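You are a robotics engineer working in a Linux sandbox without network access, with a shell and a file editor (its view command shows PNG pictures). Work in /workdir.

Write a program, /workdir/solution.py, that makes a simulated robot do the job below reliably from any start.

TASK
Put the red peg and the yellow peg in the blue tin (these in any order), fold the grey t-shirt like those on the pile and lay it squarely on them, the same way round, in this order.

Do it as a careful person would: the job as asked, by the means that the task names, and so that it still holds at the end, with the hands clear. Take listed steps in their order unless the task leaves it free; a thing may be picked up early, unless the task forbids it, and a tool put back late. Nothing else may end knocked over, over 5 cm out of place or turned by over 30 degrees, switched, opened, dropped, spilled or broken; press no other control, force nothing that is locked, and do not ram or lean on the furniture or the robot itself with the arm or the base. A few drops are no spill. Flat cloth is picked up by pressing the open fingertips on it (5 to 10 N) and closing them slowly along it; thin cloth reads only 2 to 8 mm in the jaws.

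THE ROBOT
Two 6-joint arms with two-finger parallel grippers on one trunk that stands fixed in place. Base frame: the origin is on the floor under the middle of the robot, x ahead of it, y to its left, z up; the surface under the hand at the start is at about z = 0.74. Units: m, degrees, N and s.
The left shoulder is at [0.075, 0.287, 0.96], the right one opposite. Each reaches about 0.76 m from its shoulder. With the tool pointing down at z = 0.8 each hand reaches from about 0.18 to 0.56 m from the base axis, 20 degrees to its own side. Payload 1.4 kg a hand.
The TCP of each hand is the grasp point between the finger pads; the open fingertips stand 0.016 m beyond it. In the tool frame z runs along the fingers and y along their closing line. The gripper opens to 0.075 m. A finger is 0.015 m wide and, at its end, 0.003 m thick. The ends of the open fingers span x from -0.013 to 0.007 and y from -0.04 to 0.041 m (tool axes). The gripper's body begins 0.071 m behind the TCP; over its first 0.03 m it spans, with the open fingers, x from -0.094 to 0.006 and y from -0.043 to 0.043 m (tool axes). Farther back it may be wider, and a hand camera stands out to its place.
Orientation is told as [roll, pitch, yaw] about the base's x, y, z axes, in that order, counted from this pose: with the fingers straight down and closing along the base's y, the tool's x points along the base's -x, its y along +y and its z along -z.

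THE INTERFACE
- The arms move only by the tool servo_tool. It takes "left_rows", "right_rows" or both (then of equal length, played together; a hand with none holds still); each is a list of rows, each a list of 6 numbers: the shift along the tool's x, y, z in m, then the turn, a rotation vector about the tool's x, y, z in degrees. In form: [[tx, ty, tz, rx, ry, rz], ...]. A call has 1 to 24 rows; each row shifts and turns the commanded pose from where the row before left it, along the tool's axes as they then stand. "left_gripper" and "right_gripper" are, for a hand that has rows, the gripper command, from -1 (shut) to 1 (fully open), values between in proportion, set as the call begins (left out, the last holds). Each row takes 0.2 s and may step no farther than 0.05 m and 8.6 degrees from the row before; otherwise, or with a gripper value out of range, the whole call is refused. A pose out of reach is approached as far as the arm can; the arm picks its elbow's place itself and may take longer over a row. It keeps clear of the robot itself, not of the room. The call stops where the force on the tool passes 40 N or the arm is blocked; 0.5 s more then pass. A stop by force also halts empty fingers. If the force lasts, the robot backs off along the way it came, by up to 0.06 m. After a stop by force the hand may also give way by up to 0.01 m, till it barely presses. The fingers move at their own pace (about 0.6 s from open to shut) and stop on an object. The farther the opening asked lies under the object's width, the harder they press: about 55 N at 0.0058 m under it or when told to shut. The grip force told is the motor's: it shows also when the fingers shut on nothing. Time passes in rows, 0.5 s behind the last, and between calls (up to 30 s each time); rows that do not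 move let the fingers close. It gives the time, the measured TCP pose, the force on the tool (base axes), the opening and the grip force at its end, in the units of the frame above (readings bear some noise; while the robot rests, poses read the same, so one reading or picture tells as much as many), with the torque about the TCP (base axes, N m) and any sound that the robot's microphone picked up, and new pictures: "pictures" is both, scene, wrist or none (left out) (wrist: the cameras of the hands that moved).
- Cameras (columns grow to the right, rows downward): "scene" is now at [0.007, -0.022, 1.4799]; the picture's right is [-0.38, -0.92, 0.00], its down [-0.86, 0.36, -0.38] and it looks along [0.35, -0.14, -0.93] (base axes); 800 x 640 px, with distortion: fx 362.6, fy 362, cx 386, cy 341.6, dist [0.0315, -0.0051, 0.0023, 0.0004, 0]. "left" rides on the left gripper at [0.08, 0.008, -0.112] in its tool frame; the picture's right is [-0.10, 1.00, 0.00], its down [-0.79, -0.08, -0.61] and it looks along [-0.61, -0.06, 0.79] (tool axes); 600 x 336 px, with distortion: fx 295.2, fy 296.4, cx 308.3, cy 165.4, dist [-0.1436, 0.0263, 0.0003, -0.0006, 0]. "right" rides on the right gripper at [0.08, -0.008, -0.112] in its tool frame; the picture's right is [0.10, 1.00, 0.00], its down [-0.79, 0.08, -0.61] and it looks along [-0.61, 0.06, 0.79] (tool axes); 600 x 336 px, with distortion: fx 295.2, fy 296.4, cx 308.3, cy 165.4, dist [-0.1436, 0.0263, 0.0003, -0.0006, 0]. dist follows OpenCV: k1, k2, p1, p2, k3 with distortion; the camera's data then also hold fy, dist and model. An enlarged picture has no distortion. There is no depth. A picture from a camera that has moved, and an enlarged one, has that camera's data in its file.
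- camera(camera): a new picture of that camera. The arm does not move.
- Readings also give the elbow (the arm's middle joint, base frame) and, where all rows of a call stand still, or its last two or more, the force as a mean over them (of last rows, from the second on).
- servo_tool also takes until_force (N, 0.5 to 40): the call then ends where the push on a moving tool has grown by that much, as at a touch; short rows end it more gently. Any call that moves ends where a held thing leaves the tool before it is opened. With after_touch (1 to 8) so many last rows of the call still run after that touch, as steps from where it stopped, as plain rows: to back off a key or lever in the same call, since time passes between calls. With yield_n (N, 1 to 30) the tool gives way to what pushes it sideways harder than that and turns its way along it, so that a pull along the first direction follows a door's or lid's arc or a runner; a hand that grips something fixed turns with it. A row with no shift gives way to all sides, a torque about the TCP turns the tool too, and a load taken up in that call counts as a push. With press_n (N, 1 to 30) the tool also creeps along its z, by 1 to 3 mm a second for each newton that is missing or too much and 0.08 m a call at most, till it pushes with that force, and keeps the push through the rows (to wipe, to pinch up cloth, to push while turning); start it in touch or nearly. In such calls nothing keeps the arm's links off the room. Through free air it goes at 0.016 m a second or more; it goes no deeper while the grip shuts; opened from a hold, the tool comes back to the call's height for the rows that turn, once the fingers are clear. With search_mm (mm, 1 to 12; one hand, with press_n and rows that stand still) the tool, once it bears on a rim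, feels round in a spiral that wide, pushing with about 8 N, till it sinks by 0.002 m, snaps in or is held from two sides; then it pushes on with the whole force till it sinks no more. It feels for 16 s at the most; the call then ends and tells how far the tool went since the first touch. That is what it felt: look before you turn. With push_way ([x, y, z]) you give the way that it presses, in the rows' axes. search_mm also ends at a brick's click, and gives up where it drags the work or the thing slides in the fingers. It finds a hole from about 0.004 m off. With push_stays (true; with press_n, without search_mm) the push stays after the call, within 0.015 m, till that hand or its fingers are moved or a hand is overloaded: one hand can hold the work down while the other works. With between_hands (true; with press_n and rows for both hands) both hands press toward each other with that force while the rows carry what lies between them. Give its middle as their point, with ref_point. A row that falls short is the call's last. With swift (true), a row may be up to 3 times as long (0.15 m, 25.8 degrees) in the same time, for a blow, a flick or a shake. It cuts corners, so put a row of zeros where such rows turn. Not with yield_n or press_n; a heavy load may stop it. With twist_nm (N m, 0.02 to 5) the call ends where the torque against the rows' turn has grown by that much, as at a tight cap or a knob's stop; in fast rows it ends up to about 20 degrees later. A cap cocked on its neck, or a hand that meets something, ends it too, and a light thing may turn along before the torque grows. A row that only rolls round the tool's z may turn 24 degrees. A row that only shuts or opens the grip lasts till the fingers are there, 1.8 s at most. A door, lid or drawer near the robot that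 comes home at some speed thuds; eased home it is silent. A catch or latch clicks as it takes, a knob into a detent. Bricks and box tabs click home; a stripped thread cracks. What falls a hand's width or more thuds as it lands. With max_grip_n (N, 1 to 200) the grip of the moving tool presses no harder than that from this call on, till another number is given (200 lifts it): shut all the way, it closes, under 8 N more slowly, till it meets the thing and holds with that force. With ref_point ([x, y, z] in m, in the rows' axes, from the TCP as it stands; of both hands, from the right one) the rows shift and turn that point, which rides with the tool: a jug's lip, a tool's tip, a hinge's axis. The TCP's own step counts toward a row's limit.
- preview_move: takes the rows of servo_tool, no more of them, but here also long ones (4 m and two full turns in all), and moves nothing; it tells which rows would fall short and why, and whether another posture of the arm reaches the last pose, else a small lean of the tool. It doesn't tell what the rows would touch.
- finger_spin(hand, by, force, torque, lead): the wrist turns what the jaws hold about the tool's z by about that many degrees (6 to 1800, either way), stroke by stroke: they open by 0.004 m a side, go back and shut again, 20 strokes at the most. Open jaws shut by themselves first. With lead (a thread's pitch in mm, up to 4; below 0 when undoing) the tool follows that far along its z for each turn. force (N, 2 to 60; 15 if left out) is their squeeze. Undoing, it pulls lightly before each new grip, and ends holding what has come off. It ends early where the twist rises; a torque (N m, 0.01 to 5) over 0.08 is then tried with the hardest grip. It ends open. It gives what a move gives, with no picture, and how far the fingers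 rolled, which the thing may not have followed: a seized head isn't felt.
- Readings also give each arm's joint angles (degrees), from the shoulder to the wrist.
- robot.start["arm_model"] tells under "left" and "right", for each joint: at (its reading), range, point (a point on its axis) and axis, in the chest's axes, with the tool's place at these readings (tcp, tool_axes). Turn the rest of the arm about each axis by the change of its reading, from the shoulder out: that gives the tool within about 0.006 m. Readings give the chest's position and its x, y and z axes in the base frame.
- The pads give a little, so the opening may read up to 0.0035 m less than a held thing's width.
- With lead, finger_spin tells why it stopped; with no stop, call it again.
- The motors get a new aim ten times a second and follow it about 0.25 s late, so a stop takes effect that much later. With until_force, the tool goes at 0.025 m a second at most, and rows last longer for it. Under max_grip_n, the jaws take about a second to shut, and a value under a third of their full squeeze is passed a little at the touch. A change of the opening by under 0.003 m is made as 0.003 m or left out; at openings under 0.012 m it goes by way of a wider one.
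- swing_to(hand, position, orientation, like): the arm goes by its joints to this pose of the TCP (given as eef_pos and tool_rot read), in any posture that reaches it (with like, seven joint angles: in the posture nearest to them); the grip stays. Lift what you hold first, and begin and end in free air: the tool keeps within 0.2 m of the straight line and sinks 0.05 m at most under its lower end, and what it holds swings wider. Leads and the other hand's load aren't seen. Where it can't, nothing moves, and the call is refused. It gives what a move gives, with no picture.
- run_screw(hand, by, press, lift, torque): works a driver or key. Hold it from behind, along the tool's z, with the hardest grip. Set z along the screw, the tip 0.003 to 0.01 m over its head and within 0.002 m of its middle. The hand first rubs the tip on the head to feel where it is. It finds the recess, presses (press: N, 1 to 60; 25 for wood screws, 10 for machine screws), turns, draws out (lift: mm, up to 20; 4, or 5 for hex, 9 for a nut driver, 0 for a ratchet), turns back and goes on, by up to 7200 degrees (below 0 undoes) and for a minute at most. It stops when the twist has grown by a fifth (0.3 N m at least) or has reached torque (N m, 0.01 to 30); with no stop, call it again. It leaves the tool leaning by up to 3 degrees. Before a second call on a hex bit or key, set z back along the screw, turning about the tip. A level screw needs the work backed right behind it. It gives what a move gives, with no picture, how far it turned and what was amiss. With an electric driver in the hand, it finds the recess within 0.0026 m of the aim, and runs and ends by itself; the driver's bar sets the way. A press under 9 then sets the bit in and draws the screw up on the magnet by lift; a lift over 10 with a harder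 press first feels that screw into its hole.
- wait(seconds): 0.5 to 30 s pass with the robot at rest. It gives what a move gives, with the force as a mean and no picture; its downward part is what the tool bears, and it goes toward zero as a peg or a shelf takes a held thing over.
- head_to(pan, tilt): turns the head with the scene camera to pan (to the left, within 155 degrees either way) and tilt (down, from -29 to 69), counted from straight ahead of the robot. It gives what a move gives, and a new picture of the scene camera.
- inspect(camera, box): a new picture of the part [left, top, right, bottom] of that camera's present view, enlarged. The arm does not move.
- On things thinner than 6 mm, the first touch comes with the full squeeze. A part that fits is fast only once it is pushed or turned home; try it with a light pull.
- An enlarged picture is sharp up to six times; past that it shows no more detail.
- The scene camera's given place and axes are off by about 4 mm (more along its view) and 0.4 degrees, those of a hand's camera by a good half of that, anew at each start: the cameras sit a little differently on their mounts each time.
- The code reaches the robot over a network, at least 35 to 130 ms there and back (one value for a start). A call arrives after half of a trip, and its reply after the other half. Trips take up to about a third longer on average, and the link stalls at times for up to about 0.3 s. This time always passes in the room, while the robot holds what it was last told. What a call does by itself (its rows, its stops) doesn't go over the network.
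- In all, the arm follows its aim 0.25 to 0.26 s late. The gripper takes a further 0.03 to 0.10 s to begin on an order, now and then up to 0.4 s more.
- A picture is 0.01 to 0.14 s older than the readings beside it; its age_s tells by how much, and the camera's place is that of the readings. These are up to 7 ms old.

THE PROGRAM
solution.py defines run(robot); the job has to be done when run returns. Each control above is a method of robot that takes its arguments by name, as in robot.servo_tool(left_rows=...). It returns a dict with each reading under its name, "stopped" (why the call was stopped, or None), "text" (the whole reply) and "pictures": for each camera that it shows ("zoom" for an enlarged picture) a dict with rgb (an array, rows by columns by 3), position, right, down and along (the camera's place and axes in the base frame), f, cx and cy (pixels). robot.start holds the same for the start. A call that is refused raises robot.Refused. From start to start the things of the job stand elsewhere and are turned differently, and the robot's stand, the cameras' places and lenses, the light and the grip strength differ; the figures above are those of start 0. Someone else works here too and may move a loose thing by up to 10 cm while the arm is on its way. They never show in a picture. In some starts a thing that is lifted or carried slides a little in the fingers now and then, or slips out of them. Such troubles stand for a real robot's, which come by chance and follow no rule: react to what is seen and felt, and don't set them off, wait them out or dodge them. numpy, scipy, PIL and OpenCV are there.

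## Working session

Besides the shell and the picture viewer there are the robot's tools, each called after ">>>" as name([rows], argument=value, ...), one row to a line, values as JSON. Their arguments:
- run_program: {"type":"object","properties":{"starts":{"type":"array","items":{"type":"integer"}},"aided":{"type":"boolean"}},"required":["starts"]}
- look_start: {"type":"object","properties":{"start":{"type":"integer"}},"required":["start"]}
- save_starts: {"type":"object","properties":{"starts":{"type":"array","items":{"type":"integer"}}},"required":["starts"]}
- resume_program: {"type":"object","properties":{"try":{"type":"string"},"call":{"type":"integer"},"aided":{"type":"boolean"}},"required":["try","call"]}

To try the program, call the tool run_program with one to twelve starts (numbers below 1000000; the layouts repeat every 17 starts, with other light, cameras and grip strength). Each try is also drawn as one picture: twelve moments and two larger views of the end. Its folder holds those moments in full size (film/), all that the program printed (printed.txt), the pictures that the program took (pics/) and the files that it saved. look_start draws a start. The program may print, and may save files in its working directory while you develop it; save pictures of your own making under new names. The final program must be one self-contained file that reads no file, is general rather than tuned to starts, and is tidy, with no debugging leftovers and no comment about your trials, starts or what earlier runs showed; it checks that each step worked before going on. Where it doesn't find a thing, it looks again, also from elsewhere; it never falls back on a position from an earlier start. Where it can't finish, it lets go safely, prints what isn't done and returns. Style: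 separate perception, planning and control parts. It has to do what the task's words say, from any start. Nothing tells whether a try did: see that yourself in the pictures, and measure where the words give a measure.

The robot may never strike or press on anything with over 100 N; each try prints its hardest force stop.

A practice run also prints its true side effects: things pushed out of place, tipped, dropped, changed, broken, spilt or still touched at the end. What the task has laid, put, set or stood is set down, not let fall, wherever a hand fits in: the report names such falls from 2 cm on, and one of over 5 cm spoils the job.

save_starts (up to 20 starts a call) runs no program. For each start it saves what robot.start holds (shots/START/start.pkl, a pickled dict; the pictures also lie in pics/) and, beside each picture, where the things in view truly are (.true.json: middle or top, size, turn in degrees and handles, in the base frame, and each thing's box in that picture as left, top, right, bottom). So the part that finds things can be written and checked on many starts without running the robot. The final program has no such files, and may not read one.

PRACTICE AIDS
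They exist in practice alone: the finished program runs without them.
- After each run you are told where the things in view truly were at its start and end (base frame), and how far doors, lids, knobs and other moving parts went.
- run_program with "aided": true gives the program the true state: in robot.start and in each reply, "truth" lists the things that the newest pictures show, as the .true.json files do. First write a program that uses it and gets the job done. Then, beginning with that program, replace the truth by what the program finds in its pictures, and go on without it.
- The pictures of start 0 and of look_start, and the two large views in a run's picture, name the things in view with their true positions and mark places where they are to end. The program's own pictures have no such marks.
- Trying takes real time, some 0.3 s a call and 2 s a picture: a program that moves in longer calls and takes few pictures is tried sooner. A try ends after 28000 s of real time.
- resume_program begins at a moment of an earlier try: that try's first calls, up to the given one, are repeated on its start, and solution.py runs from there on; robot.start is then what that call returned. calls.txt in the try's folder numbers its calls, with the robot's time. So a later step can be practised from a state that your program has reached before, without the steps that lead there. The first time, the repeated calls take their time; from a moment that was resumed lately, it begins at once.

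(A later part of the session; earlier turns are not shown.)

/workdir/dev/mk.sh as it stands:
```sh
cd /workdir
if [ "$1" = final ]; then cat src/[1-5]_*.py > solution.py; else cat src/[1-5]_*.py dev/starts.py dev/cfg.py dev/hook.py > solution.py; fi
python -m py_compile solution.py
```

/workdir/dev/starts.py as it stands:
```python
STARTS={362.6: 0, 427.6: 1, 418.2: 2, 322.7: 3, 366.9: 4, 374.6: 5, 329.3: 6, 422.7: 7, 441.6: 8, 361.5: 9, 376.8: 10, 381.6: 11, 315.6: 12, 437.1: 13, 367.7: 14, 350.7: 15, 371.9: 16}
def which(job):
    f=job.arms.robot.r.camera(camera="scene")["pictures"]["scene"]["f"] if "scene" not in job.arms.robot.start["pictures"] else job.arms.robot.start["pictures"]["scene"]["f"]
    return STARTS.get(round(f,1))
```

```bash
cd /workdir && cat src/2_see.py
```

```text
# ======================================================================================
# Perception
# ======================================================================================

def disc(radius):
    size = 2 * max(1, int(round(radius))) + 1
    return cv2.getStructuringElement(cv2.MORPH_ELLIPSE, (size, size))


def opened(mask, radius):
    return cv2.morphologyEx(mask.astype(np.uint8), cv2.MORPH_OPEN, disc(radius)) > 0


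def closed(mask, radius):
    return cv2.morphologyEx(mask.astype(np.uint8), cv2.MORPH_CLOSE, disc(radius)) > 0


def grown(mask, radius):
    return cv2.dilate(mask.astype(np.uint8), disc(radius)) > 0


def contours(mask, least=30):
    """The outer contours of a mask's patches of at least so many pixels, largest first."""
    found, _ = cv2.findContours(mask.astype(np.uint8), cv2.RETR_EXTERNAL, cv2.CHAIN_APPROX_NONE)
    found = sorted(found, key=cv2.contourArea, reverse=True)
    return [contour[:, 0] for contour in found if cv2.contourArea(contour) >= least]


def enclosing_box(points):
    """The smallest rectangle round points, with its u along the longer side."""
    centre, size, angle = cv2.minAreaRect(np.float32(points * 1000))
    yaw = angle if size[0] >= size[1] else angle + 90
    return Box(np.array(centre) / 1000, wrap(yaw, 180), np.sort(size)[::-1] / 1000)


class Picture:
    """A camera's picture, with its geometry and with the colours that tell the things apart.

    Colours are ratios between channels and are counted from the green table's, so they hold
    in shadow and under a colour cast.
    """

    def __init__(self, data):
        self.position = np.array(data["position"], float)
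        self.axes = np.array([data["right"], data["down"], data["along"]], float)
        self.focal = np.array([data["f"], data.get("fy", data["f"])], float)
        self.centre = np.array([data["cx"], data["cy"]], float)
        self.lens = np.array(data.get("dist", np.zeros(5)), float)
        smooth = cv2.GaussianBlur(np.float32(data["rgb"]), (0, 0), 1.0)
        red, green, blue = np.moveaxis(np.log(smooth + 6), -1, 0)
        self.shape, self.brightness = red.shape, red
        greenness = green - (red + blue) / 2
        sample = (greenness > 0.15) & (greenness < 0.35) & (red < green)
        if not sample.any():
            sample = np.ones(self.shape, bool)
        greenness, reddish, yellowish = (channel - np.median(channel[sample])
                                         for channel in (greenness, red - green, green - blue))
        self.table = opened((greenness > -0.11) & (reddish < 0.25), 1)
        self.masks = {"red": (reddish > 0.55) & (reddish - 1.3 * yellowish > 0.55),
                      "yellow": (yellowish > 0.3) & (reddish > 0.12) & (greenness > 0.02),
                      "blue": (reddish + yellowish < -0.33) & (reddish < 0.03)}

    def project(self, points):
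        local = (np.asarray(points, float) - self.position) @ self.axes.T
        x, y = np.moveaxis(local[..., :2] / np.maximum(local[..., 2:], 1e-3), -1, 0)
        k1, k2, p1, p2, k3 = self.lens
        r2 = np.minimum(x * x + y * y, 3)
        gain = 1 + r2 * (k1 + r2 * (k2 + r2 * k3))
        bent = [x * gain + 2 * p1 * x * y + p2 * (r2 + 2 * x * x),
                y * gain + 2 * p2 * x * y + p1 * (r2 + 2 * y * y)]
        return np.stack(bent, axis=-1) * self.focal + self.centre

    def rays(self, pixels):
        flat = (np.reshape(pixels, (-1, 1, 2)) - self.centre) / self.focal
        return at_height(cv2.undistortPoints(flat, np.eye(3), self.lens)[:, 0], 1) @ self.axes

    def on_level(self, pixels, z):
        """Where the pixels' rays meet the level z."""
        rays = self.rays(pixels)
        reach = (z - self.position[2]) / np.minimum(rays[:, 2:], -0.02)
        return self.position[:2] + rays[:, :2] * reach

    def pixels_per_metre(self, point):
        return self.focal[0] / max((point - self.position) @ self.axes[2], 0.05)

    def sample(self, image, points):
        """An image's values at the pixels of points; zero outside the picture."""
        rows_columns = self.project(points)[:, ::-1].T
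        return ndimage.map_coordinates(np.float32(image), rows_columns, order=1)

    def filled(self, pixels):
        mask = np.zeros(self.shape, np.uint8)
        cv2.fillPoly(mask, [np.int32(pixels)], 1)
        return mask > 0

    def table_top(self):
        """The part of the picture that the table spans, with what lies on it."""
        patches = contours(opened(self.table, 3), least=0.01 * self.table.size)
        if not patches:
            return np.zeros(self.shape, bool)
        return self.filled(cv2.convexHull(np.vstack(patches)))

    def without_border(self, mask, width=4):
        inner = np.zeros(self.shape, bool)
        inner[width:-width, width:-width] = True
        return mask & inner


# ---------------------------------------------------------------------------- pegs and tin

def peg_patches(picture, colour):
    """Patches of a peg's colour, as boxes on the table."""
    mask = opened(closed(picture.masks[colour] & picture.table_top(), 2), 1)
    return [enclosing_box(picture.on_level(contour, TABLE + PEG_SIZE[2] / 2))
            for contour in contours(mask)]


def find_peg(picture, colour):
    """The peg of that colour, lying free on the table."""
    pegs = [box for box in peg_patches(picture, colour)
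            if 0.055 < box.size[0] < 0.125 and 0.008 < box.size[1] < 0.05]
    return min(pegs, key=lambda box: abs(box.size[0] - PEG_SIZE[0]), default=None)


def tin_shell(tin):
    """Points round the tin's foot and rim."""
    half = TIN_INSIDE / 2 + TIN_WALL
    corner = half - [(0, 0.008), (0.0024, 0.0024), (0.008, 0)]
    ring = tin.to_base(np.vstack([corner * signs for signs in ((1, 1), (1, -1), (-1, 1), (-1, -1))]))
    return np.vstack([at_height(ring, TABLE), at_height(ring, TIN_RIM)])


def silhouette(picture, points):
    pixels = picture.project(points)
    return pixels[cv2.convexHull(np.float32(pixels), returnPoints=False)[:, 0]]


def find_tin(picture):
    """The inside of the blue tin, from a picture of the scene camera."""
    best, best_share = None, 0.55
    for contour in contours(closed(opened(picture.masks["blue"], 1), 2), least=150):
        rough = enclosing_box(picture.on_level(contour, (TABLE + TIN_RIM) / 2))
        if not 0.08 < rough.size[1] <= rough.size[0] < 0.19:
            continue
        edge = contour[::max(1, len(contour) // 100)]
        unit = picture.pixels_per_metre(at_height(rough.origin, TABLE))

        def misfit(place):
            shell = tin_shell(Frame(place[:2], place[2]))
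            return signed_distance(silhouette(picture, shell), edge) / unit

        for yaw in (-65, -20, 25, 70):
            place = robust_fit(misfit, [*rough.origin, yaw], [0.02, 0.02, 30], (0.006, 0.002))
            share = np.mean(np.exp(-(misfit(place) / 0.003) ** 2))
            if share > best_share:
                best, best_share = Box(place[:2], wrap(place[2], 180), TIN_INSIDE), share
    return best


def peg_is_in_tin(picture, colour, tin):
    """Whether the peg shows within the tin's rim, and nowhere across it."""
    rim = picture.project(at_height(tin.polygon, TIN_RIM))
    unit = picture.pixels_per_metre(at_height(tin.origin, TIN_RIM))
    pixels = np.argwhere(opened(picture.masks[colour], 1))[:, ::-1]
    if not len(pixels):
        return False
    gaps = signed_distance(rim, pixels) / unit
    inside, across = np.sum(gaps < 0), np.sum((gaps > 0.004) & (gaps < 0.04))
    return inside / unit ** 2 > 1e-4 and across < 0.03 * inside


# ---------------------------------------------------------------------------- cloth

@dataclass(frozen=True)
class Outline:
    """A patch of cloth: all of its contour, and the points of it that border on bare table."""
    contour: np.ndarray
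    edge: np.ndarray
    z: float

    @property
    def area(self):
        return cv2.contourArea(np.float32(self.contour))

    @property
    def middle(self):
        moments = cv2.moments(np.float32(self.contour))
        return np.array([moments["m10"], moments["m01"]]) / moments["m00"]

    def extreme(self, way):
        """The point that lies farthest that way."""
        reach = self.contour @ way
        return self.contour[reach > reach.max() - 0.002].mean(axis=0)


def cloth_outlines(picture, z, least_on_table=0.4):
    """The light patches on the table that are large enough for a garment."""
    unit = picture.pixels_per_metre(np.array([0.45, -0.2, TABLE]))
    top = picture.table_top()
    weight = np.float32(picture.table)
    blur = (int(0.3 * unit) | 1,) * 2
    table_brightness = cv2.blur(picture.brightness * weight, blur) / (cv2.blur(weight, blur) + 1e-6)
    dark = opened(~picture.table & (picture.brightness < table_brightness), 0.012 * unit)
    coloured = grown(opened(np.any(list(picture.masks.values()), axis=0), 0.002 * unit), 2)
    cloth = opened(top & ~picture.table & ~grown(dark, 2) & ~coloured, 0.004 * unit)
    bordering = picture.without_border(grown(picture.table, 2) & ~grown(~top, 0.004 * unit))
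    outlines = []
    for contour in contours(cloth, least=0.012 * unit ** 2):
        contour = contour[::max(1, int(0.003 * unit))]
        points = picture.on_level(contour, z)
        on_table = bordering[contour[:, 1], contour[:, 0]]
        if on_table.mean() > least_on_table:
            outlines.append(Outline(points, points[on_table], z))
    return outlines


def outline_near(picture, place, z):
    outlines = [outline for outline in cloth_outlines(picture, z)
                if signed_distance(outline.contour, place)[0] < 0.05]
    return min(outlines, key=lambda outline: distance(outline.middle, place), default=None)


def share_on(polygon, points):
    """The share of points that lie on the polygon's outline."""
    return np.mean(np.abs(signed_distance(polygon, points)) < 0.007)


EDGE_SCALES = (0.03, 0.01, 0.003)


def find_flat_shirt(picture):
    """The frame at the middle of the flat shirt's hem, and the shirt's outline."""
    polygon = shirt_polygon()
    for outline in cloth_outlines(picture, TABLE + LAYER):
        if outline.area < 0.12:
            continue
        place = robust_fit(
            lambda p: signed_distance(polygon, Frame(p[:2], p[2]).to_own(outline.edge)),
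            [*(outline.middle - [SHIRT_LENGTH / 2, 0]), 0], [0.1, 0.1, 30], EDGE_SCALES)
        shirt = Frame(place[:2], place[2])
        if share_on(polygon, shirt.to_own(outline.edge)) > 0.5:
            return shirt, outline
    return None


def find_half_folded_shirt(picture, expected):
    """The shirt's frame, its outline, and the v of its left fold at hem and shoulder."""
    outline = outline_near(picture, expected.to_base([SHIRT_LENGTH / 2, 0]), TABLE + LAYER)
    if outline is None:
        return None
    fold = FOLDED_SIZE[1] / 2
    place = robust_fit(
        lambda p: signed_distance(shirt_polygon(p[3:]), Frame(p[:2], p[2]).to_own(outline.edge)),
        [*expected.origin, expected.yaw, fold, fold], [0.05, 0.05, 15, 0.02, 0.02], EDGE_SCALES)
    shirt, left_fold = Frame(place[:2], place[2]), place[3:]
    if share_on(shirt_polygon(left_fold), shirt.to_own(outline.edge)) < 0.4:
        return None
    return shirt, outline, left_fold


def fit_box(outline, expected):
    """The rectangle along an outline; of its four ways round, the one nearest the expected."""
    rough = enclosing_box(outline.contour)
    yaw = expected.yaw + wrap(rough.yaw - expected.yaw, 90)
    place = robust_fit(
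        lambda p: signed_distance(Box(p[:2], p[2], p[3:]).polygon, outline.edge),
        [*outline.middle, yaw, *expected.size], [0.05, 0.05, 20, 0.03, 0.03], (0.03, 0.012, 0.005))
    return Box(place[:2], place[2], place[3:])


def find_bundle(picture, expected, z):
    """The rectangle and the outline of the folded shirt."""
    outline = outline_near(picture, expected.origin, z)
    return None if outline is None else (fit_box(outline, expected), outline)


def find_pile(picture, shirt_at):
    """The rectangle and the outline of the pile, which is apart from the shirt being folded."""
    piles = []
    for outline in cloth_outlines(picture, PILE_TOP - 0.008):
        if signed_distance(outline.contour, shirt_at)[0] < 0:
            continue
        box = fit_box(outline, Box(outline.middle, 0, FOLDED_SIZE))
        if np.abs(box.size - FOLDED_SIZE).max() < 0.035 and share_on(box.polygon, outline.edge) > 0.5:
            middle = box.to_base([(FOLDED_SIZE[0] - box.size[0]) / 3, 0])   # its collar end slopes away
            piles.append((Box(middle, box.yaw, FOLDED_SIZE), outline))
    return min(piles, key=lambda pile: distance(pile[0].origin, shirt_at), default=None)


def find_neck(picture, expected):
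    """The frame at the middle of the strip's neckline, of which the hands may hide a part."""
    edges = [outline.edge for outline in cloth_outlines(picture, TABLE + LAYER, least_on_table=0.03)]
    points = np.vstack([np.zeros((0, 2))] + edges)
    points = points[(np.abs(expected.to_own(points) + [0.02, 0]) < [0.09, 0.16]).all(axis=1)]
    if len(points) < 15:
        return None
    half = np.vstack([(0, 0.103), (0.468, 0.103), HALF_SHIRT[6:]]) - [NECK, 0]
    polygon = np.vstack([half, half[-2::-1] * [1, -1]])

    def misfit(place):
        return signed_distance(polygon, Frame(place[:2], place[2]).to_own(points))

    guesses = expected.to_base([(u, v) for u in (-0.03, 0, 0.03) for v in (-0.025, 0, 0.025)])
    places = [robust_fit(misfit, [*guess, expected.yaw], [0.03, 0.03, 4], (0.008, 0.002)) for guess in guesses]
    place = max(places, key=lambda place: np.exp(-(misfit(place) / 0.003) ** 2).sum())
    return Frame(place[:2], place[2]) if np.sum(np.abs(misfit(place)) < 0.003) >= 15 else None


def find_table_edge(picture, y):
    """The x from which on the table shows, at that y."""
    xs = np.arange(PLATE_FRONT, 0.5, 0.002)
    shows = picture.sample(picture.table_top(), at_height(np.c_[xs, np.full(len(xs), y)], TABLE))
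    return float(xs[np.argmax(shows > 0.5)])


# ---------------------------------------------------------------------------- from a hand

# Where a hand's own fingers show in its camera, as shares of the picture's width and height.
FINGERS_IN_VIEW = np.array([(0.41, 0.33), (0.625, 0.33), (0.83, 0.74), (0.83, 1), (0.2, 1), (0.2, 0.74)])


def seen_from(error, tip, points):
    """Points as the readings place them for a hand that is off by error (shift, then turn)."""
    turn = Rotation.from_rotvec(error[3:], degrees=True).as_matrix()
    return (points - tip - error[:3]) @ turn + tip


def hand_error(picture, tip, outline, radius):
    """How far a hand's fingertips truly lie from tip, by where its camera shows an outline."""
    near = np.linalg.norm(outline.edge - tip[:2], axis=1) < radius
    points = at_height(outline.edge[near], outline.z)
    table = np.uint8(closed(picture.table, 2))
    gaps = cv2.distanceTransform(table, cv2.DIST_L2, 5) - cv2.distanceTransform(1 - table, cv2.DIST_L2, 5)
    gaps = cv2.GaussianBlur(gaps, (0, 0), 1.5)
    in_view = picture.without_border(~picture.filled(FINGERS_IN_VIEW * picture.shape[::-1]), 12)
    points = points[picture.sample(in_view, points) > 0.5]
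    if len(points) < 12:
        return None

    def misfit(error):
        pixels = picture.project(seen_from(error, tip, points))
        return ndimage.map_coordinates(gaps, pixels[:, ::-1].T, order=1, mode="nearest")

    error = robust_fit(misfit, np.zeros(6), [0.008] * 3 + [3.5] * 3, (20, 10, 5, 2.5))
    trusted = np.mean(np.abs(misfit(error)) < 4) > 0.4 and np.abs(error[:3]).max() < 0.03
    return error[:3] if trusted else None


def tin_from_hand(picture, tip, expected):
    """The tin, placed as the readings of the hand whose camera shows it would place it."""
    blue = closed(opened(picture.masks["blue"], 1), 2)
    hidden = grown(picture.masks["red"] | picture.masks["yellow"], 3)
    parts = contours(blue & picture.table_top(), least=150)
    if not parts:
        return None
    pixels = np.vstack(parts)
    hull = cv2.convexHull(pixels)[:, 0]
    edge = pixels[signed_distance(np.float64(hull), pixels) > -2]
    edge = edge[picture.without_border(~hidden)[edge[:, 1], edge[:, 0]]]
    if len(edge) < 40:
        return None
    edge = edge[::max(1, len(edge) // 150)]
    rough = picture.on_level(hull.mean(axis=0), (TABLE + TIN_RIM) / 2)[0]

    def misfit(place):
        shell = seen_from(np.r_[0, 0, place[3:], 0], tip, tin_shell(Frame(place[:2], place[2])))
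        return signed_distance(silhouette(picture, shell), edge)

    best, best_share = None, 0.5
    for guess in (expected.origin, rough):
        place = robust_fit(misfit, [*guess, expected.yaw, 0, 0, 0],
                           [0.03, 0.03, 10, 0.006, 3, 3], (20, 6, 2))
        share = np.mean(np.abs(misfit(place)) < 2.5)
        if share > best_share:
            best, best_share = Box(place[:2], place[2], TIN_INSIDE), share + 0.1
    return best


def peg_in_hand(picture, colour, middle, along):
    """How far the held peg's middle lies from that point, along the peg; None if not seen."""
    parts = contours(closed(opened(picture.masks[colour], 1), 3), least=100)
    if not parts:
        return None
    across = np.cross(along, picture.position - middle)
    normal = np.cross(across, along)
    rays = picture.rays(np.vstack(parts))
    points = picture.position + rays * ((middle - picture.position) @ normal / (rays @ normal))[:, None]
    points = points[np.abs((points - middle) @ across) < 0.02 * np.linalg.norm(across)]
    if not len(points):
        return None
    ends = np.percentile((points - middle) @ along, [1, 99])
    return float(ends.mean()) if abs(ends[1] - ends[0] - PEG_SIZE[0]) < 0.035 else None


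class Eyes:
    """Takes the scene camera's pictures, and looks again when a thing is not found."""

    HEAD_POSES = ((-20, 62), (0, 55), (-40, 55))

    def __init__(self, robot):
        self.robot = robot
        self.head = None
        self.overview = None

    def whole(self, head=HEAD_POSES[0]):
        if head == self.head:
            reply = self.robot.camera(camera="scene")
        else:
            reply = self.robot.head_to(pan=head[0], tilt=head[1])
        self.head, self.overview = head, Picture(reply["pictures"]["scene"])
        return self.overview

    def close_up(self, place, radius):
        if self.head != self.HEAD_POSES[0]:
            self.whole()
        ring = at_height([place[:2] + radius * direction(a) for a in range(0, 360, 30)], TABLE)
        pixels = self.overview.project(ring)
        limit = np.array(self.overview.shape[::-1])
        low = np.clip(pixels.min(axis=0), 0, limit - 60)
        high = np.clip(pixels.max(axis=0), low + 60, limit)
        reply = self.robot.inspect(camera="scene", box=[int(x) for x in (*low, *high)])
        return Picture(reply["pictures"]["zoom"])

    def pictures(self, place, radius):
        if place is not None:
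            yield self.close_up(place, radius)
        for head in self.HEAD_POSES:
            yield self.whole(head)

    def find(self, name, finder, place=None, radius=0.35):
        """What finder makes of the first picture that shows the thing."""
        for picture in self.pictures(place, radius):
            found = finder(picture)
            if found is not None:
                return found
        raise Setback(f"the {name} was not found")
```

```bash
cd /workdir && cat dev/hook.py dev/topv.py && sh dev/mk.sh
```

```text
# ---------------------------------------------------------------- DEV HOOK
import pickle, traceback, time as _time
np.set_printoptions(precision=4, suppress=True, linewidth=220)
_LOG = open("log.txt", "w")
def log(*a): print(*a, file=_LOG, flush=True)
def short(v):
    if isinstance(v, Box): return f"Box({v.origin},{v.yaw:.1f},{v.size})"
    if isinstance(v, Frame): return f"Frame({v.origin},{v.yaw:.1f})"
    if isinstance(v, Outline): return f"Outline(area {v.area:.4f})"
    if isinstance(v, Pose): return f"Pose({v.tip},{np.round(v.angles)})"
    if isinstance(v, tuple): return "(" + ", ".join(map(short, v)) + ")"
    return str(v)
def traced(name):
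    f = globals()[name]
    def g(*a, **k):
        r = f(*a, **k); log(f"   > {name}: {short(r)}"); return r
    globals()[name] = g
for _n in TRACE.split(): traced(_n)
_follow=Arms.follow
def follow(self,paths,*a,**k):
    try: return _follow(self,paths,*a,**k)
    finally: log("      d",*[f"{h[0]}{np.round(1000*(self.pose(h).tip-p[-1].tip))}" for h,p in paths.items()])
Arms.follow=follow
_rf=robust_fit
def robust_fit(m,g,sp,sc):
    r=_rf(m,g,sp,sc)
    if len(r)==6 and sc[0]==20 and len(sc)==4: log("   > fit",np.round(r[:3]*1000),np.round(r[3:],1),len(m(r)),np.mean(np.abs(m(r))<4).round(2))
    return r
class Proxy:
    def __init__(s, r): s.r = r; s.start = r.start; s.Refused = r.Refused; s.n = 0; s.truth = None; s.pics = []
    def __getattr__(s, name):
        def call(**k):
            r = getattr(s.r, name)(**k); s.n += 1
            o = f"{s.n:3d} {r.get('clock', 0):6.1f} {name[:5]}"
            if name == "servo_tool":
                for h in SIDE:
                    if h + "_rows" in k:
                        a = tool_axes(r[h + "_tool_rot"][2], -r[h + "_tool_rot"][1], r[h + "_tool_rot"][0])
                        p = Pose(np.array(r[h + "_eef_pos"]) + tip_offset(a), a)
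                        o += f" {h[0]}{len(k[h + '_rows'])} {np.round(p.tip, 3)} {np.round(p.angles)} F{np.round(r[h + '_ft_force'])} w{r[h + '_grip_width'] * 1000:.1f} g{r[h + '_grasp_force']:.0f}"
                if "press_n" in k: o += " P"
            for c in r.get("pictures", {}): o += " pic:" + c
            log(o, r.get("stopped") or "")
            for l in r["text"].split("\n"):
                if l and not l.startswith(("left_", "right_", "clock", "chest", "head", "left joints", "right joints", "stops so", "stopped in")) and name == "servo_tool": log("      !", l[:250])
            if r.get("truth") and ("scene" in r["pictures"] or "zoom" in r["pictures"]):
                t = [(t["name"], t.get("own_corners"), t.get("neck"), t.get("top_z")) if t["name"] == "grey t-shirt" else (t["name"], t.get("centre", t.get("top")), t["yaw"], t.get("tilt")) for t in r["truth"] if t["name"] in WATCH]
                if t != s.truth and t: log("      T", *t)
                s.truth = t
            return r
        return call
def run(robot):
    robot = Proxy(robot); job = Job(robot)
    SETUP(job)
    for i, (name, step) in enumerate(job.steps()):
        if i not in STEPS: continue
        log(f"== {i} {name}; after call {robot.n}; tin={short(job.tin)} shirt={short(job.shirt)} bundle={short(job.bundle)} pile={short(job.pile)}")
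        try: step()
        except (Setback, robot.Refused) as e:
            log("SETBACK", e); print("SETBACK", name, e); break
        except Exception:
            log(traceback.format_exc()); print("CRASH", traceback.format_exc()[-600:]); break
    log(f"== end; after call {robot.n}; tin={short(job.tin)} shirt={short(job.shirt)} bundle={short(job.bundle)} pile={short(job.pile)}")
    try: job.arms.park(); FINISH(job)
    except Exception as e: print('END',e)
import sys; sys.path.insert(0,'/workdir/dev')
from util import *
# usage: topv.py runpattern z x0 x1 y0 y1 [n last zooms | a:b slice] [cols] [res]
pat=sys.argv[1]
runs=[sorted(glob.glob('/workdir/runs/*'))[-1]] if pat=='last' else sorted(glob.glob(f'/workdir/runs/{pat}*'))
z,x0,x1,y0,y1=map(float,sys.argv[2:7]); n=sys.argv[7] if len(sys.argv)>7 else '1'
sl=slice(*[int(a) if a else None for a in n.split(':')]) if ':' in n else slice(-int(n),None)
res=float(sys.argv[9]) if len(sys.argv)>9 else 0.001
ims=[]
for run in runs:
  for f in sorted(glob.glob(run+'/pics/*zoom.png'))[sl]:
    i=top(load(f),z,(x0,x1),(y0,y1),res=res)
    i=np.uint8(np.clip(i*(235./np.percentile(i,99.3)),0,255))
    cv2.putText(i,run.split('start')[-1]+' '+f.split('/')[-1][:-9],(5,32),0,0.6,(0,255,255),1); ims.append(i)
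cv2.imwrite('/workdir/tmp/a.png',sheet(ims,int(sys.argv[8]) if len(sys.argv)>8 else min(len(ims),2)))
```

>>> run_program(starts=[0,3,7,8,1,9], aided=true)

```text
start 0: the program ran to its end; ended at 311 s after 167 calls; force stops 0; side effects: work tee is still touched; picture: runs/031_start0/film.png
truly, at the start (base frame, m): red peg middle [0.343, 0.074, 0.748], turned -112.0 degrees; peg tin top [0.628, 0.171, 0.744], turned -102.0 degrees; yellow peg middle [0.43, 0.079, 0.748], turned -90.0 degrees; grey t-shirt middle [0.444, -0.18, 0.742], its own corners (two of the hem, then the upper outer ends) [[0.184, -0.362, 0.742], [0.184, 0.002, 0.743], [0.571, 0.095, 0.743], [0.571, -0.455, 0.743]], the middle of its top edge [0.668, -0.18, 0.742], 100% lying open; hessian middle [0.332, 0.334, 0.759], its own corners [[0.314, 0.443, 0.743], [0.346, 0.346, 0.743], [0.417, 0.236, 0.743], [0.229, 0.319, 0.743]], 35% lying open; folded grey t-shirt middle [0.317, -0.538, 0.771], turned -91.0 degrees
truly, at the end (base frame, m): red peg middle [0.631, 0.195, 0.752], turned -13.0 degrees; peg tin top [0.628, 0.171, 0.744], turned -102.0 degrees; yellow peg middle [0.629, 0.165, 0.752], turned -15.0 degrees; grey t-shirt middle [0.324, 0.27, 0.808], its own corners (two of the hem, then the upper outer ends) [[0.187, 0.403, 0.958], [0.217, 0.395, 0.777], [0.387, 0.17, 0.746], [0.363, 0.16, 0.743]], the middle of its top edge [0.372, 0.117, 0.742], 28% lying open; hessian middle [0.319, 0.352, 0.762], its own corners [[0.316, 0.445, 0.743], [0.345, 0.346, 0.743], [0.348, 0.346, 0.783], [0.229, 0.319, 0.743]], 21% lying open; folded grey t-shirt middle [0.317, -0.538, 0.771], turned -91.0 degrees; folded grey t-shirt middle [0.326, -0.547,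 0.75], turned -93.0 degrees; short fence middle [0.53, 0.37, 0.758], turned -90.0 degrees; long fence middle [0.495, 0.635, 0.759], turned -90.0 degrees; short fence middle [0.58, 0.37, 0.758], turned -90.0 degrees; long fence middle [0.545, 0.635, 0.758], turned -90.0 degrees
SETBACK turn it face up a move was stopped (stopped in row 1 (right hand): the held thing left the tool; the commanded pose is now the measured one)

start 3: the program ran to its end; ended at 226 s after 129 calls; force stops 0; side effects: none; picture: runs/031_start3/film.png
truly, at the start (base frame, m): red peg middle [0.313, 0.151, 0.748], turned -85.0 degrees; peg tin top [0.655, 0.287, 0.744], turned -95.0 degrees; yellow peg middle [0.406, 0.149, 0.748], turned -92.0 degrees; grey t-shirt middle [0.444, -0.08, 0.742], its own corners (two of the hem, then the upper outer ends) [[0.184, -0.262, 0.742], [0.184, 0.102, 0.743], [0.571, 0.195, 0.743], [0.571, -0.355, 0.743]], the middle of its top edge [0.668, -0.08, 0.742], 100% lying open; hessian middle [0.332, 0.434, 0.759], its own corners [[0.314, 0.543, 0.743], [0.346, 0.446, 0.743], [0.417, 0.336, 0.743], [0.229, 0.419, 0.743]], 35% lying open; short fence middle [0.53, 0.47, 0.758], turned -90.0 degrees; blue tin middle [0.655, 0.287, 0.757], turned -95.0 degrees; short fence middle [0.58, 0.47, 0.758], turned -90.0 degrees
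truly, at the end (base frame, m): red peg middle [0.66, 0.308, 0.752], turned -7.0 degrees; peg tin top [0.659, 0.287, 0.744], turned -95.0 degrees; yellow peg middle [0.672, 0.279, 0.752], turned -6.0 degrees; grey t-shirt middle [0.402, -0.01, 0.753], its own corners (two of the hem, then the upper outer ends) [[0.529, -0.073, 0.745], [0.539, 0.037, 0.742], [0.42, -0.018, 0.755], [0.42, 0.026, 0.756]], the middle of its top edge [0.515, -0.013, 0.742], 27% lying open; hessian middle [0.332, 0.434, 0.759], its own corners [[0.314, 0.543, 0.743], [0.346, 0.446, 0.743], [0.417, 0.336, 0.743], [0.229, 0.419, 0.743]], 35% lying open; folded grey t-shirt middle [0.34, -0.455, 0.771], turned -88.0 degrees; folded grey t-shirt middle [0.349, -0.461, 0.75], turned -91.0 degrees; short fence middle [0.53, 0.47, 0.758], turned -90.0 degrees; short fence middle [0.58, 0.47, 0.758], turned -90.0 degrees
SETBACK fold its hem up the left hand did not get where it was sent

start 7: the program ran to its end; ended at 389 s after 208 calls; force stops 0; side effects: none; picture: runs/031_start7/film.png
truly, at the start (base frame, m): red peg middle [0.335, 0.014, 0.748], turned -121.0 degrees; peg tin top [0.688, 0.079, 0.744], turned -115.0 degrees; yellow peg middle [0.402, 0.022, 0.748], turned -86.0 degrees; grey t-shirt middle [0.444, -0.23, 0.742], its own corners (two of the hem, then the upper outer ends) [[0.184, -0.412, 0.742], [0.184, -0.048, 0.743], [0.571, 0.045, 0.743], [0.571, -0.505, 0.743]], the middle of its top edge [0.668, -0.23, 0.742], 100% lying open; long fence middle [0.495, 0.585, 0.759], turned -90.0 degrees; hessian middle [0.332, 0.284, 0.759], its own corners [[0.314, 0.393, 0.743], [0.346, 0.296, 0.743], [0.417, 0.186, 0.743], [0.229, 0.269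, 0.743]], 35% lying open; long fence middle [0.545, 0.585, 0.758], turned -90.0 degrees; short fence middle [0.53, 0.32, 0.758], turned -90.0 degrees; short fence middle [0.58, 0.32, 0.758], turned -90.0 degrees; casting frame leaflet middle [0.734, 0.505, 0.873], turned -90.0 degrees; folded grey t-shirt middle [0.359, -0.607, 0.771], turned -99.0 degrees; folded grey t-shirt middle [0.367, -0.623, 0.75], turned -101.0 degrees
truly, at the end (base frame, m): red peg middle [0.691, 0.098, 0.752], turned -30.0 degrees; peg tin top [0.688, 0.079, 0.744], turned -115.0 degrees; yellow peg middle [0.68, 0.065, 0.752], turned -26.0 degrees; grey t-shirt middle [0.325, -0.609, 0.791], its own corners (two of the hem, then the upper outer ends) [[0.479, -0.509, 0.781], [0.472, -0.714, 0.787], [0.35, -0.564, 0.794], [0.376, -0.647, 0.787]], the middle of its top edge [0.417, -0.611, 0.787], 31% lying open; hessian middle [0.332, 0.284, 0.759], its own corners [[0.314, 0.393, 0.743], [0.346, 0.296, 0.743], [0.417, 0.186, 0.743], [0.229, 0.269, 0.743]], 35% lying open; folded grey t-shirt middle [0.359, -0.607, 0.771], turned -99.0 degrees; folded grey t-shirt middle [0.367, -0.623, 0.75], turned -101.0 degrees; long fence middle [0.495, 0.585, 0.759], turned -90.0 degrees; short fence middle [0.53, 0.32, 0.758], turned -90.0 degrees; long fence middle [0.545, 0.585, 0.758], turned -90.0 degrees; short fence middle [0.58, 0.32, 0.758], turned -90.0 degrees

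start 8: the program ran to its end; ended at 142 s after 82 calls; force stops 1, the hardest at 41 N; side effects: work tee is still touched; red peg was let fall 3 cm into its place; picture: runs/031_start8/film.png
truly, at the start (base frame, m): red peg middle [0.429, 0.123, 0.748], turned -99.0 degrees; peg tin top [0.797, 0.155, 0.744], turned -57.0 degrees; yellow peg middle [0.501, 0.135, 0.748], turned -89.0 degrees; grey t-shirt middle [0.544, -0.13, 0.742], its own corners (two of the hem, then the upper outer ends) [[0.284, -0.312, 0.742], [0.284, 0.052, 0.743], [0.671, 0.145, 0.743], [0.671, -0.405, 0.743]], the middle of its top edge [0.768, -0.13, 0.742], 100% lying open; hessian middle [0.432, 0.384, 0.759], its own corners [[0.414, 0.493, 0.743], [0.446, 0.396, 0.743], [0.517, 0.286, 0.743], [0.329, 0.369, 0.743]], 35% lying open
truly, at the end (base frame, m): red peg middle [0.794, 0.145, 0.752], turned -18.0 degrees; peg tin top [0.796, 0.155, 0.744], turned -57.0 degrees; yellow peg middle [0.775, 0.15, 0.768], turned -5.0 degrees; grey t-shirt middle [0.396, 0.281, 0.794], its own corners (two of the hem, then the upper outer ends) [[0.239, 0.408, 0.982], [0.23, 0.257, 0.752], [0.439, 0.249, 0.768], [0.4, 0.197, 0.748]], the middle of its top edge [0.48, 0.134, 0.742], 32% lying open; hessian middle [0.43, 0.386, 0.76], its own corners [[0.414, 0.493, 0.743], [0.446, 0.396, 0.743], [0.5, 0.302, 0.765], [0.329, 0.369, 0.743]], 30% lying open; folded grey t-shirt middle [0.411, -0.484, 0.771], turned -96.0 degrees; folded grey t-shirt middle [0.419, -0.498, 0.75], turned -98.0 degrees
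SETBACK fold its right side in a move was stopped (stopped in row 3 (left hand): the force on the tool passed its limit at 41 N (the readings are from after the stop) (forearm on the other arm); the commanded pose is now the measured one)
END 'NoneType' object has no attribute 'origin'

start 1: the program ran to its end; ended at 66 s after 46 calls; force stops 2, the hardest at 40 N; side effects: none; picture: runs/031_start1/film.png
truly, at the start (base frame, m): red peg middle [0.329, 0.105, 0.748], turned 145.0 degrees; peg tin top [0.618, 0.217, 0.744], turned -102.0 degrees; yellow peg middle [0.476, 0.113, 0.748], turned -65.0 degrees; grey t-shirt middle [0.494, -0.13, 0.742], its own corners (two of the hem, then the upper outer ends) [[0.234, -0.312, 0.742], [0.234, 0.052, 0.743], [0.621, 0.145, 0.743], [0.621, -0.405, 0.743]], the middle of its top edge [0.718, -0.13, 0.742], 100% lying open; hessian middle [0.382, 0.384, 0.759], its own corners [[0.364, 0.493, 0.743], [0.396, 0.396, 0.743], [0.467, 0.286, 0.743], [0.279, 0.369, 0.743]], 35% lying open; long fence middle [0.545, 0.685, 0.759], turned -90.0 degrees; short fence middle [0.58, 0.42, 0.758], turned -90.0 degrees; long fence middle [0.595, 0.685, 0.758], turned -90.0 degrees; short fence middle [0.63, 0.42, 0.758], turned -90.0 degrees
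truly, at the end (base frame, m): red peg middle [0.611, 0.234, 0.752], turned 155.0 degrees; peg tin top [0.618, 0.216, 0.744], turned -102.0 degrees; yellow peg middle [0.6, 0.194, 0.752], turned -22.0 degrees; grey t-shirt middle [0.494, -0.13, 0.742], its own corners (two of the hem, then the upper outer ends) [[0.234, -0.312, 0.742], [0.234, 0.052, 0.743], [0.621, 0.145, 0.743], [0.621, -0.405, 0.743]], the middle of its top edge [0.718, -0.13, 0.742], 100% lying open; hessian middle [0.382, 0.384, 0.759], its own corners [[0.364, 0.493, 0.743], [0.396, 0.396, 0.743], [0.467, 0.286, 0.743], [0.279, 0.369, 0.743]], 35% lying open; folded grey t-shirt middle [0.389, -0.505, 0.771], turned -81.0 degrees; folded grey t-shirt middle [0.403, -0.504, 0.75], turned -83.0 degrees; short fence middle [0.58, 0.42, 0.758], turned -90.0 degrees
yellow peg: a move was stopped (stopped in row 1 (left hand): the force on the tool passed its limit at 40 N (the readings are from after the stop); the commanded pose is now the measured one)
SETBACK put the yellow peg in the tin a move was stopped (stopped in row 1 (left hand): the force on the tool passed its limit at 40 N (the readings are from after the stop); the commanded pose is now the measured one)
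END 'NoneType' object has no attribute 'origin'

start 9: the program ran to its end; ended at 390 s after 237 calls; force stops 0; side effects: none; picture: runs/031_start9/film.png
truly, at the start (base frame, m): red peg middle [0.312, 0.053, 0.748], turned -75.0 degrees; peg tin top [0.662, 0.122, 0.744], turned -90.0 degrees; yellow peg middle [0.45, 0.089, 0.748], turned -84.0 degrees; grey t-shirt middle [0.444, -0.18, 0.742], its own corners (two of the hem, then the upper outer ends) [[0.184, -0.362, 0.742], [0.184, 0.002, 0.743], [0.571, 0.095, 0.743], [0.571, -0.455, 0.743]], the middle of its top edge [0.668, -0.18, 0.742], 100% lying open; hessian middle [0.332, 0.334, 0.759], its own corners [[0.314, 0.443, 0.743], [0.346, 0.346, 0.743], [0.417, 0.236, 0.743], [0.229, 0.319, 0.743]], 35% lying open; long fence middle [0.495, 0.635, 0.759], turned -90.0 degrees; short fence middle [0.53, 0.37, 0.758], turned -90.0 degrees; long fence middle [0.545, 0.635, 0.758], turned -90.0 degrees; short fence middle [0.58, 0.37, 0.758], turned -90.0 degrees; casting frame leaflet middle [0.734, 0.555, 0.873], turned -90.0 degrees; folded grey t-shirt middle [0.304, -0.494, 0.771], turned -85.0 degrees; folded grey t-shirt middle [0.317, -0.498, 0.75], turned -88.0 degrees
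truly, at the end (base frame, m): red peg middle [0.668, 0.14, 0.752], turned -2.0 degrees; peg tin top [0.666, 0.122, 0.744], turned -90.0 degrees; yellow peg middle [0.679, 0.113, 0.752], turned -15.0 degrees; grey t-shirt middle [0.344, -0.448, 0.775], its own corners (two of the hem, then the upper outer ends) [[0.512, -0.209, 0.742], [0.564, -0.386, 0.749], [0.223, -0.466, 0.79], [0.299, -0.536, 0.802]], the middle of its top edge [0.161, -0.521, 0.747], 50% lying open; hessian middle [0.332, 0.334, 0.759], its own corners [[0.314, 0.443, 0.743], [0.346, 0.346, 0.743], [0.417, 0.236, 0.743], [0.229, 0.319, 0.743]], 35% lying open; folded grey t-shirt middle [0.3, -0.506, 0.771], turned -79.0 degrees; folded grey t-shirt middle [0.317, -0.499, 0.75], turned -87.0 degrees; short fence middle [0.53, 0.37, 0.758], turned -90.0 degrees; long fence middle [0.495, 0.635, 0.759], turned -90.0 degrees; short fence middle [0.58, 0.37, 0.758], turned -90.0 degrees; long fence middle [0.545, 0.635, 0.758], turned -90.0 degrees
```

```bash
cd /workdir && tail -32 runs/031_start1/log.txt | cut -c1-220; echo ------; tail -32 runs/031_start8/log.txt | cut -c1-260
```

```text
 28    0.0 inspe pic:zoom 
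 29    0.0 inspe pic:zoom 
 30   43.3 servo l18 [0.463 0.114 0.797] [-61.  18.  -1.] F[-0.  2.  0.] w39.9 g0 
      d l[-8. -3.  5.]
 31    0.0 camer pic:left 
 32   44.6 servo l3 [0.487 0.101 0.767] [-66.  18.   0.] F[-3.  1.  0.] w39.9 g0 
      d l[ 3. -1. -1.]
 33   46.0 servo l4 [0.484 0.101 0.748] [-67.  18.  -0.] F[ 0. -0.  1.] w39.9 g0 P 
      d l[ 0. -1. -4.]
 34   47.0 servo l2 [0.485 0.101 0.745] [-67.  18.  -0.] F[ 0. -0.  1.] w39.9 g0 P 
 35   47.8 servo l1 [0.485 0.101 0.746] [-67.  18.  -0.] F[-2. -0.  0.] w39.9 g0 
      d l[ 0. -0. -3.]
 36   48.9 servo l1 [0.485 0.101 0.746] [-67.  18.  -0.] F[-1. -0. -1.] w16.3 g50 
 37   51.9 servo l11 [0.494 0.25  0.806] [-14.   7.  -1.] F[-3. -0. -0.] w16.3 g50 
      d l[ 2. -2.  2.]
 38    0.0 camer pic:left 
 39   54.9 servo l10 [0.495 0.193 0.8  ] [-7. 11.  0.] F[ 2.  1. -1.] w16.3 g50 
      d l[-3.  1. -4.]
 40    0.0 camer pic:left 
 41   57.0 servo l5 [0.612 0.183 0.803] [-24.  20.   1.] F[-4.  2. -0.] w16.3 g50 
      d l[8. 1. 7.]
 42   58.4 servo l4 [0.597 0.183 0.775] [-25.  17.  -1.] F[-4.  2. 26.] w16.3 g50 
      d l[-7.  1. 18.]
 43   59.6 servo l1 [0.6   0.183 0.777] [-25.  17.  -1.] F[-1.  1. 14.] w16.0 g50 stopped in row 1 (left hand): the force on the tool passed its limit at 40 N (the readings are from after the stop); the commanded pose is
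      d l[-4.  0. 21.]
 44   60.4 servo l1 [0.6   0.183 0.775] [-25.  18.  -1.] F[-2.  1. 24.] w16.0 g50 
      d l[-0.  0.  8.]
 45   61.3 servo l1 [0.602 0.184 0.775] [-25.  18.  -1.] F[-1.  1.  7.] w39.9 g0 r1 [ 0.07  -0.569  0.965] [-88.  10.  -0.] F[ 0.  0. -0.] w39.9 g0 stopped in row 1 (left hand): the force on the tool passed its limit at 
SETBACK a move was stopped (stopped in row 1 (left hand): the force on the tool passed its limit at 40 N (the readings are from after the stop); the commanded pose is now the measured one)
== end; after call 45; tin=Box([0.614  0.2251],-11.3,[0.104 0.094]) shirt=None bundle=None pile=None
 46   65.9 servo l20 [0.254 0.42  0.987] [19. 10.  0.] F[2. 1. 0.] w27.0 g0 
      d l[ 4. -0.  2.]
------
   > find_half_folded_shirt: (Frame([ 0.2713 -0.0145],3.4), Outline(area 0.1436), [0.1028 0.1073])
 70  117.0 servo l24 [ 0.302 -0.18   0.786] [-46.  24.  -0.] F[-0.  1.  1.] w40.3 g0 
      d l[-10.   5.  -1.]
 71    0.0 camer pic:left 
   > fit [ 5. 20. -5.] [ 3.5 -0.2  1.6] 161 0.99
 72  118.3 servo l3 [ 0.308 -0.208  0.761] [-45.  27.  -0.] F[-1.  4.  1.] w40.3 g0 
      d l[ 2. -3. -1.]
 73  119.7 servo l4 [ 0.307 -0.206  0.748] [-45.  26.   0.] F[-1.  3. 12.] w40.1 g0 P 
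      d l[ 1. -0. -3.]
 74  120.6 servo l2 [ 0.307 -0.206  0.748] [-45.  26.   0.] F[-1.  1.  8.] w40.3 g0 P 
 75  122.5 servo l1 [ 0.311 -0.207  0.748] [-45.  27.   1.] F[ 0.  0. 12.] w12.2 g1 P 
 76  128.0 servo l1 [ 0.313 -0.207  0.748] [-45.  28.   1.] F[-2.  1.  9.] w2.7 g11 
 77  133.7 servo r24 [ 0.645 -0.251  0.787] [18. 25.  0.] F[1. 0. 1.] w40.1 g0 
      d r[-11.   3.  -1.]
 78    0.0 camer pic:right 
   > fit [-2.  5.  0.] [-3.6  1.4 -0.2] 133 0.83
 79  135.1 servo r3 [ 0.657 -0.266  0.766] [17. 26. -0.] F[ 5.  0. -0.] w40.1 g0 stopped in row 3 (left hand): the force on the tool passed its limit at 41 N (the readings are from after the stop) (forearm on the other arm); the commanded pose is now the measu
      ! right hand out of reach, approached as far as the arm can: row 2 (row 2: the arm would meet the other arm; short by 0.007 m and 0.0 degrees)
      ! the right upper arm leant on something, up to 32 N
      ! hardest press of base, trunk or arm so far: 31 N
      d r[-1. -6. 11.]
SETBACK a move was stopped (stopped in row 3 (left hand): the force on the tool passed its limit at 41 N (the readings are from after the stop) (forearm on the other arm); the commanded pose is now the measured one)
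== end; after call 79; tin=Box([0.7963 0.1597],32.0,[0.104 0.094]) shirt=Frame([ 0.2713 -0.0145],3.4) bundle=None pile=None
 80  135.8 servo l24 [ 0.314 -0.207  0.752] [-44.  28.   0.] F[-1. -0. -0.] w2.7 g10 r24 [ 0.658 -0.264  0.799] [18. 28. -1.] F[ 6. -0.  1.] w40.1 g0 
      ! left hand out of reach, approached as far as the arm can: row 1 (row 1: the arm would meet the other arm; short by 0.029 m and 0.0 degrees)
      ! the right upper arm leant on something, up to 6 N
      ! hardest press of base, trunk or arm so far: 31 N
 81  141.2 servo l24 [0.257 0.423 0.99 ] [20. 11.  1.] F[1. 1. 0.] w2.5 g10 r24 [ 0.073 -0.574  0.978] [-87.  11.  -1.] F[-1.  2. -0.] w40.1 g0 
      ! hardest press of base, trunk or arm so far: 31 N
 82  141.9 servo l1 [0.256 0.422 0.99 ] [20. 11.  0.] F[ 1.  0. -0.] w2.5 g10 r1 [ 0.072 -0.572  0.978] [-87.  10.  -1.] F[ 0.  1. -1.] w40.1 g0 
      ! hardest press of base, trunk or arm so far: 31 N
      d l[6. 2. 5.] r[ 2. -2. 13.]
```

```bash
cd /workdir && python dev/topv.py 031_start7 0.75 0.1 0.8 -0.8 0.3 11 4 0.002; ls runs/031_start7/pics | grep zoom | wc -l
```

```text
48
```

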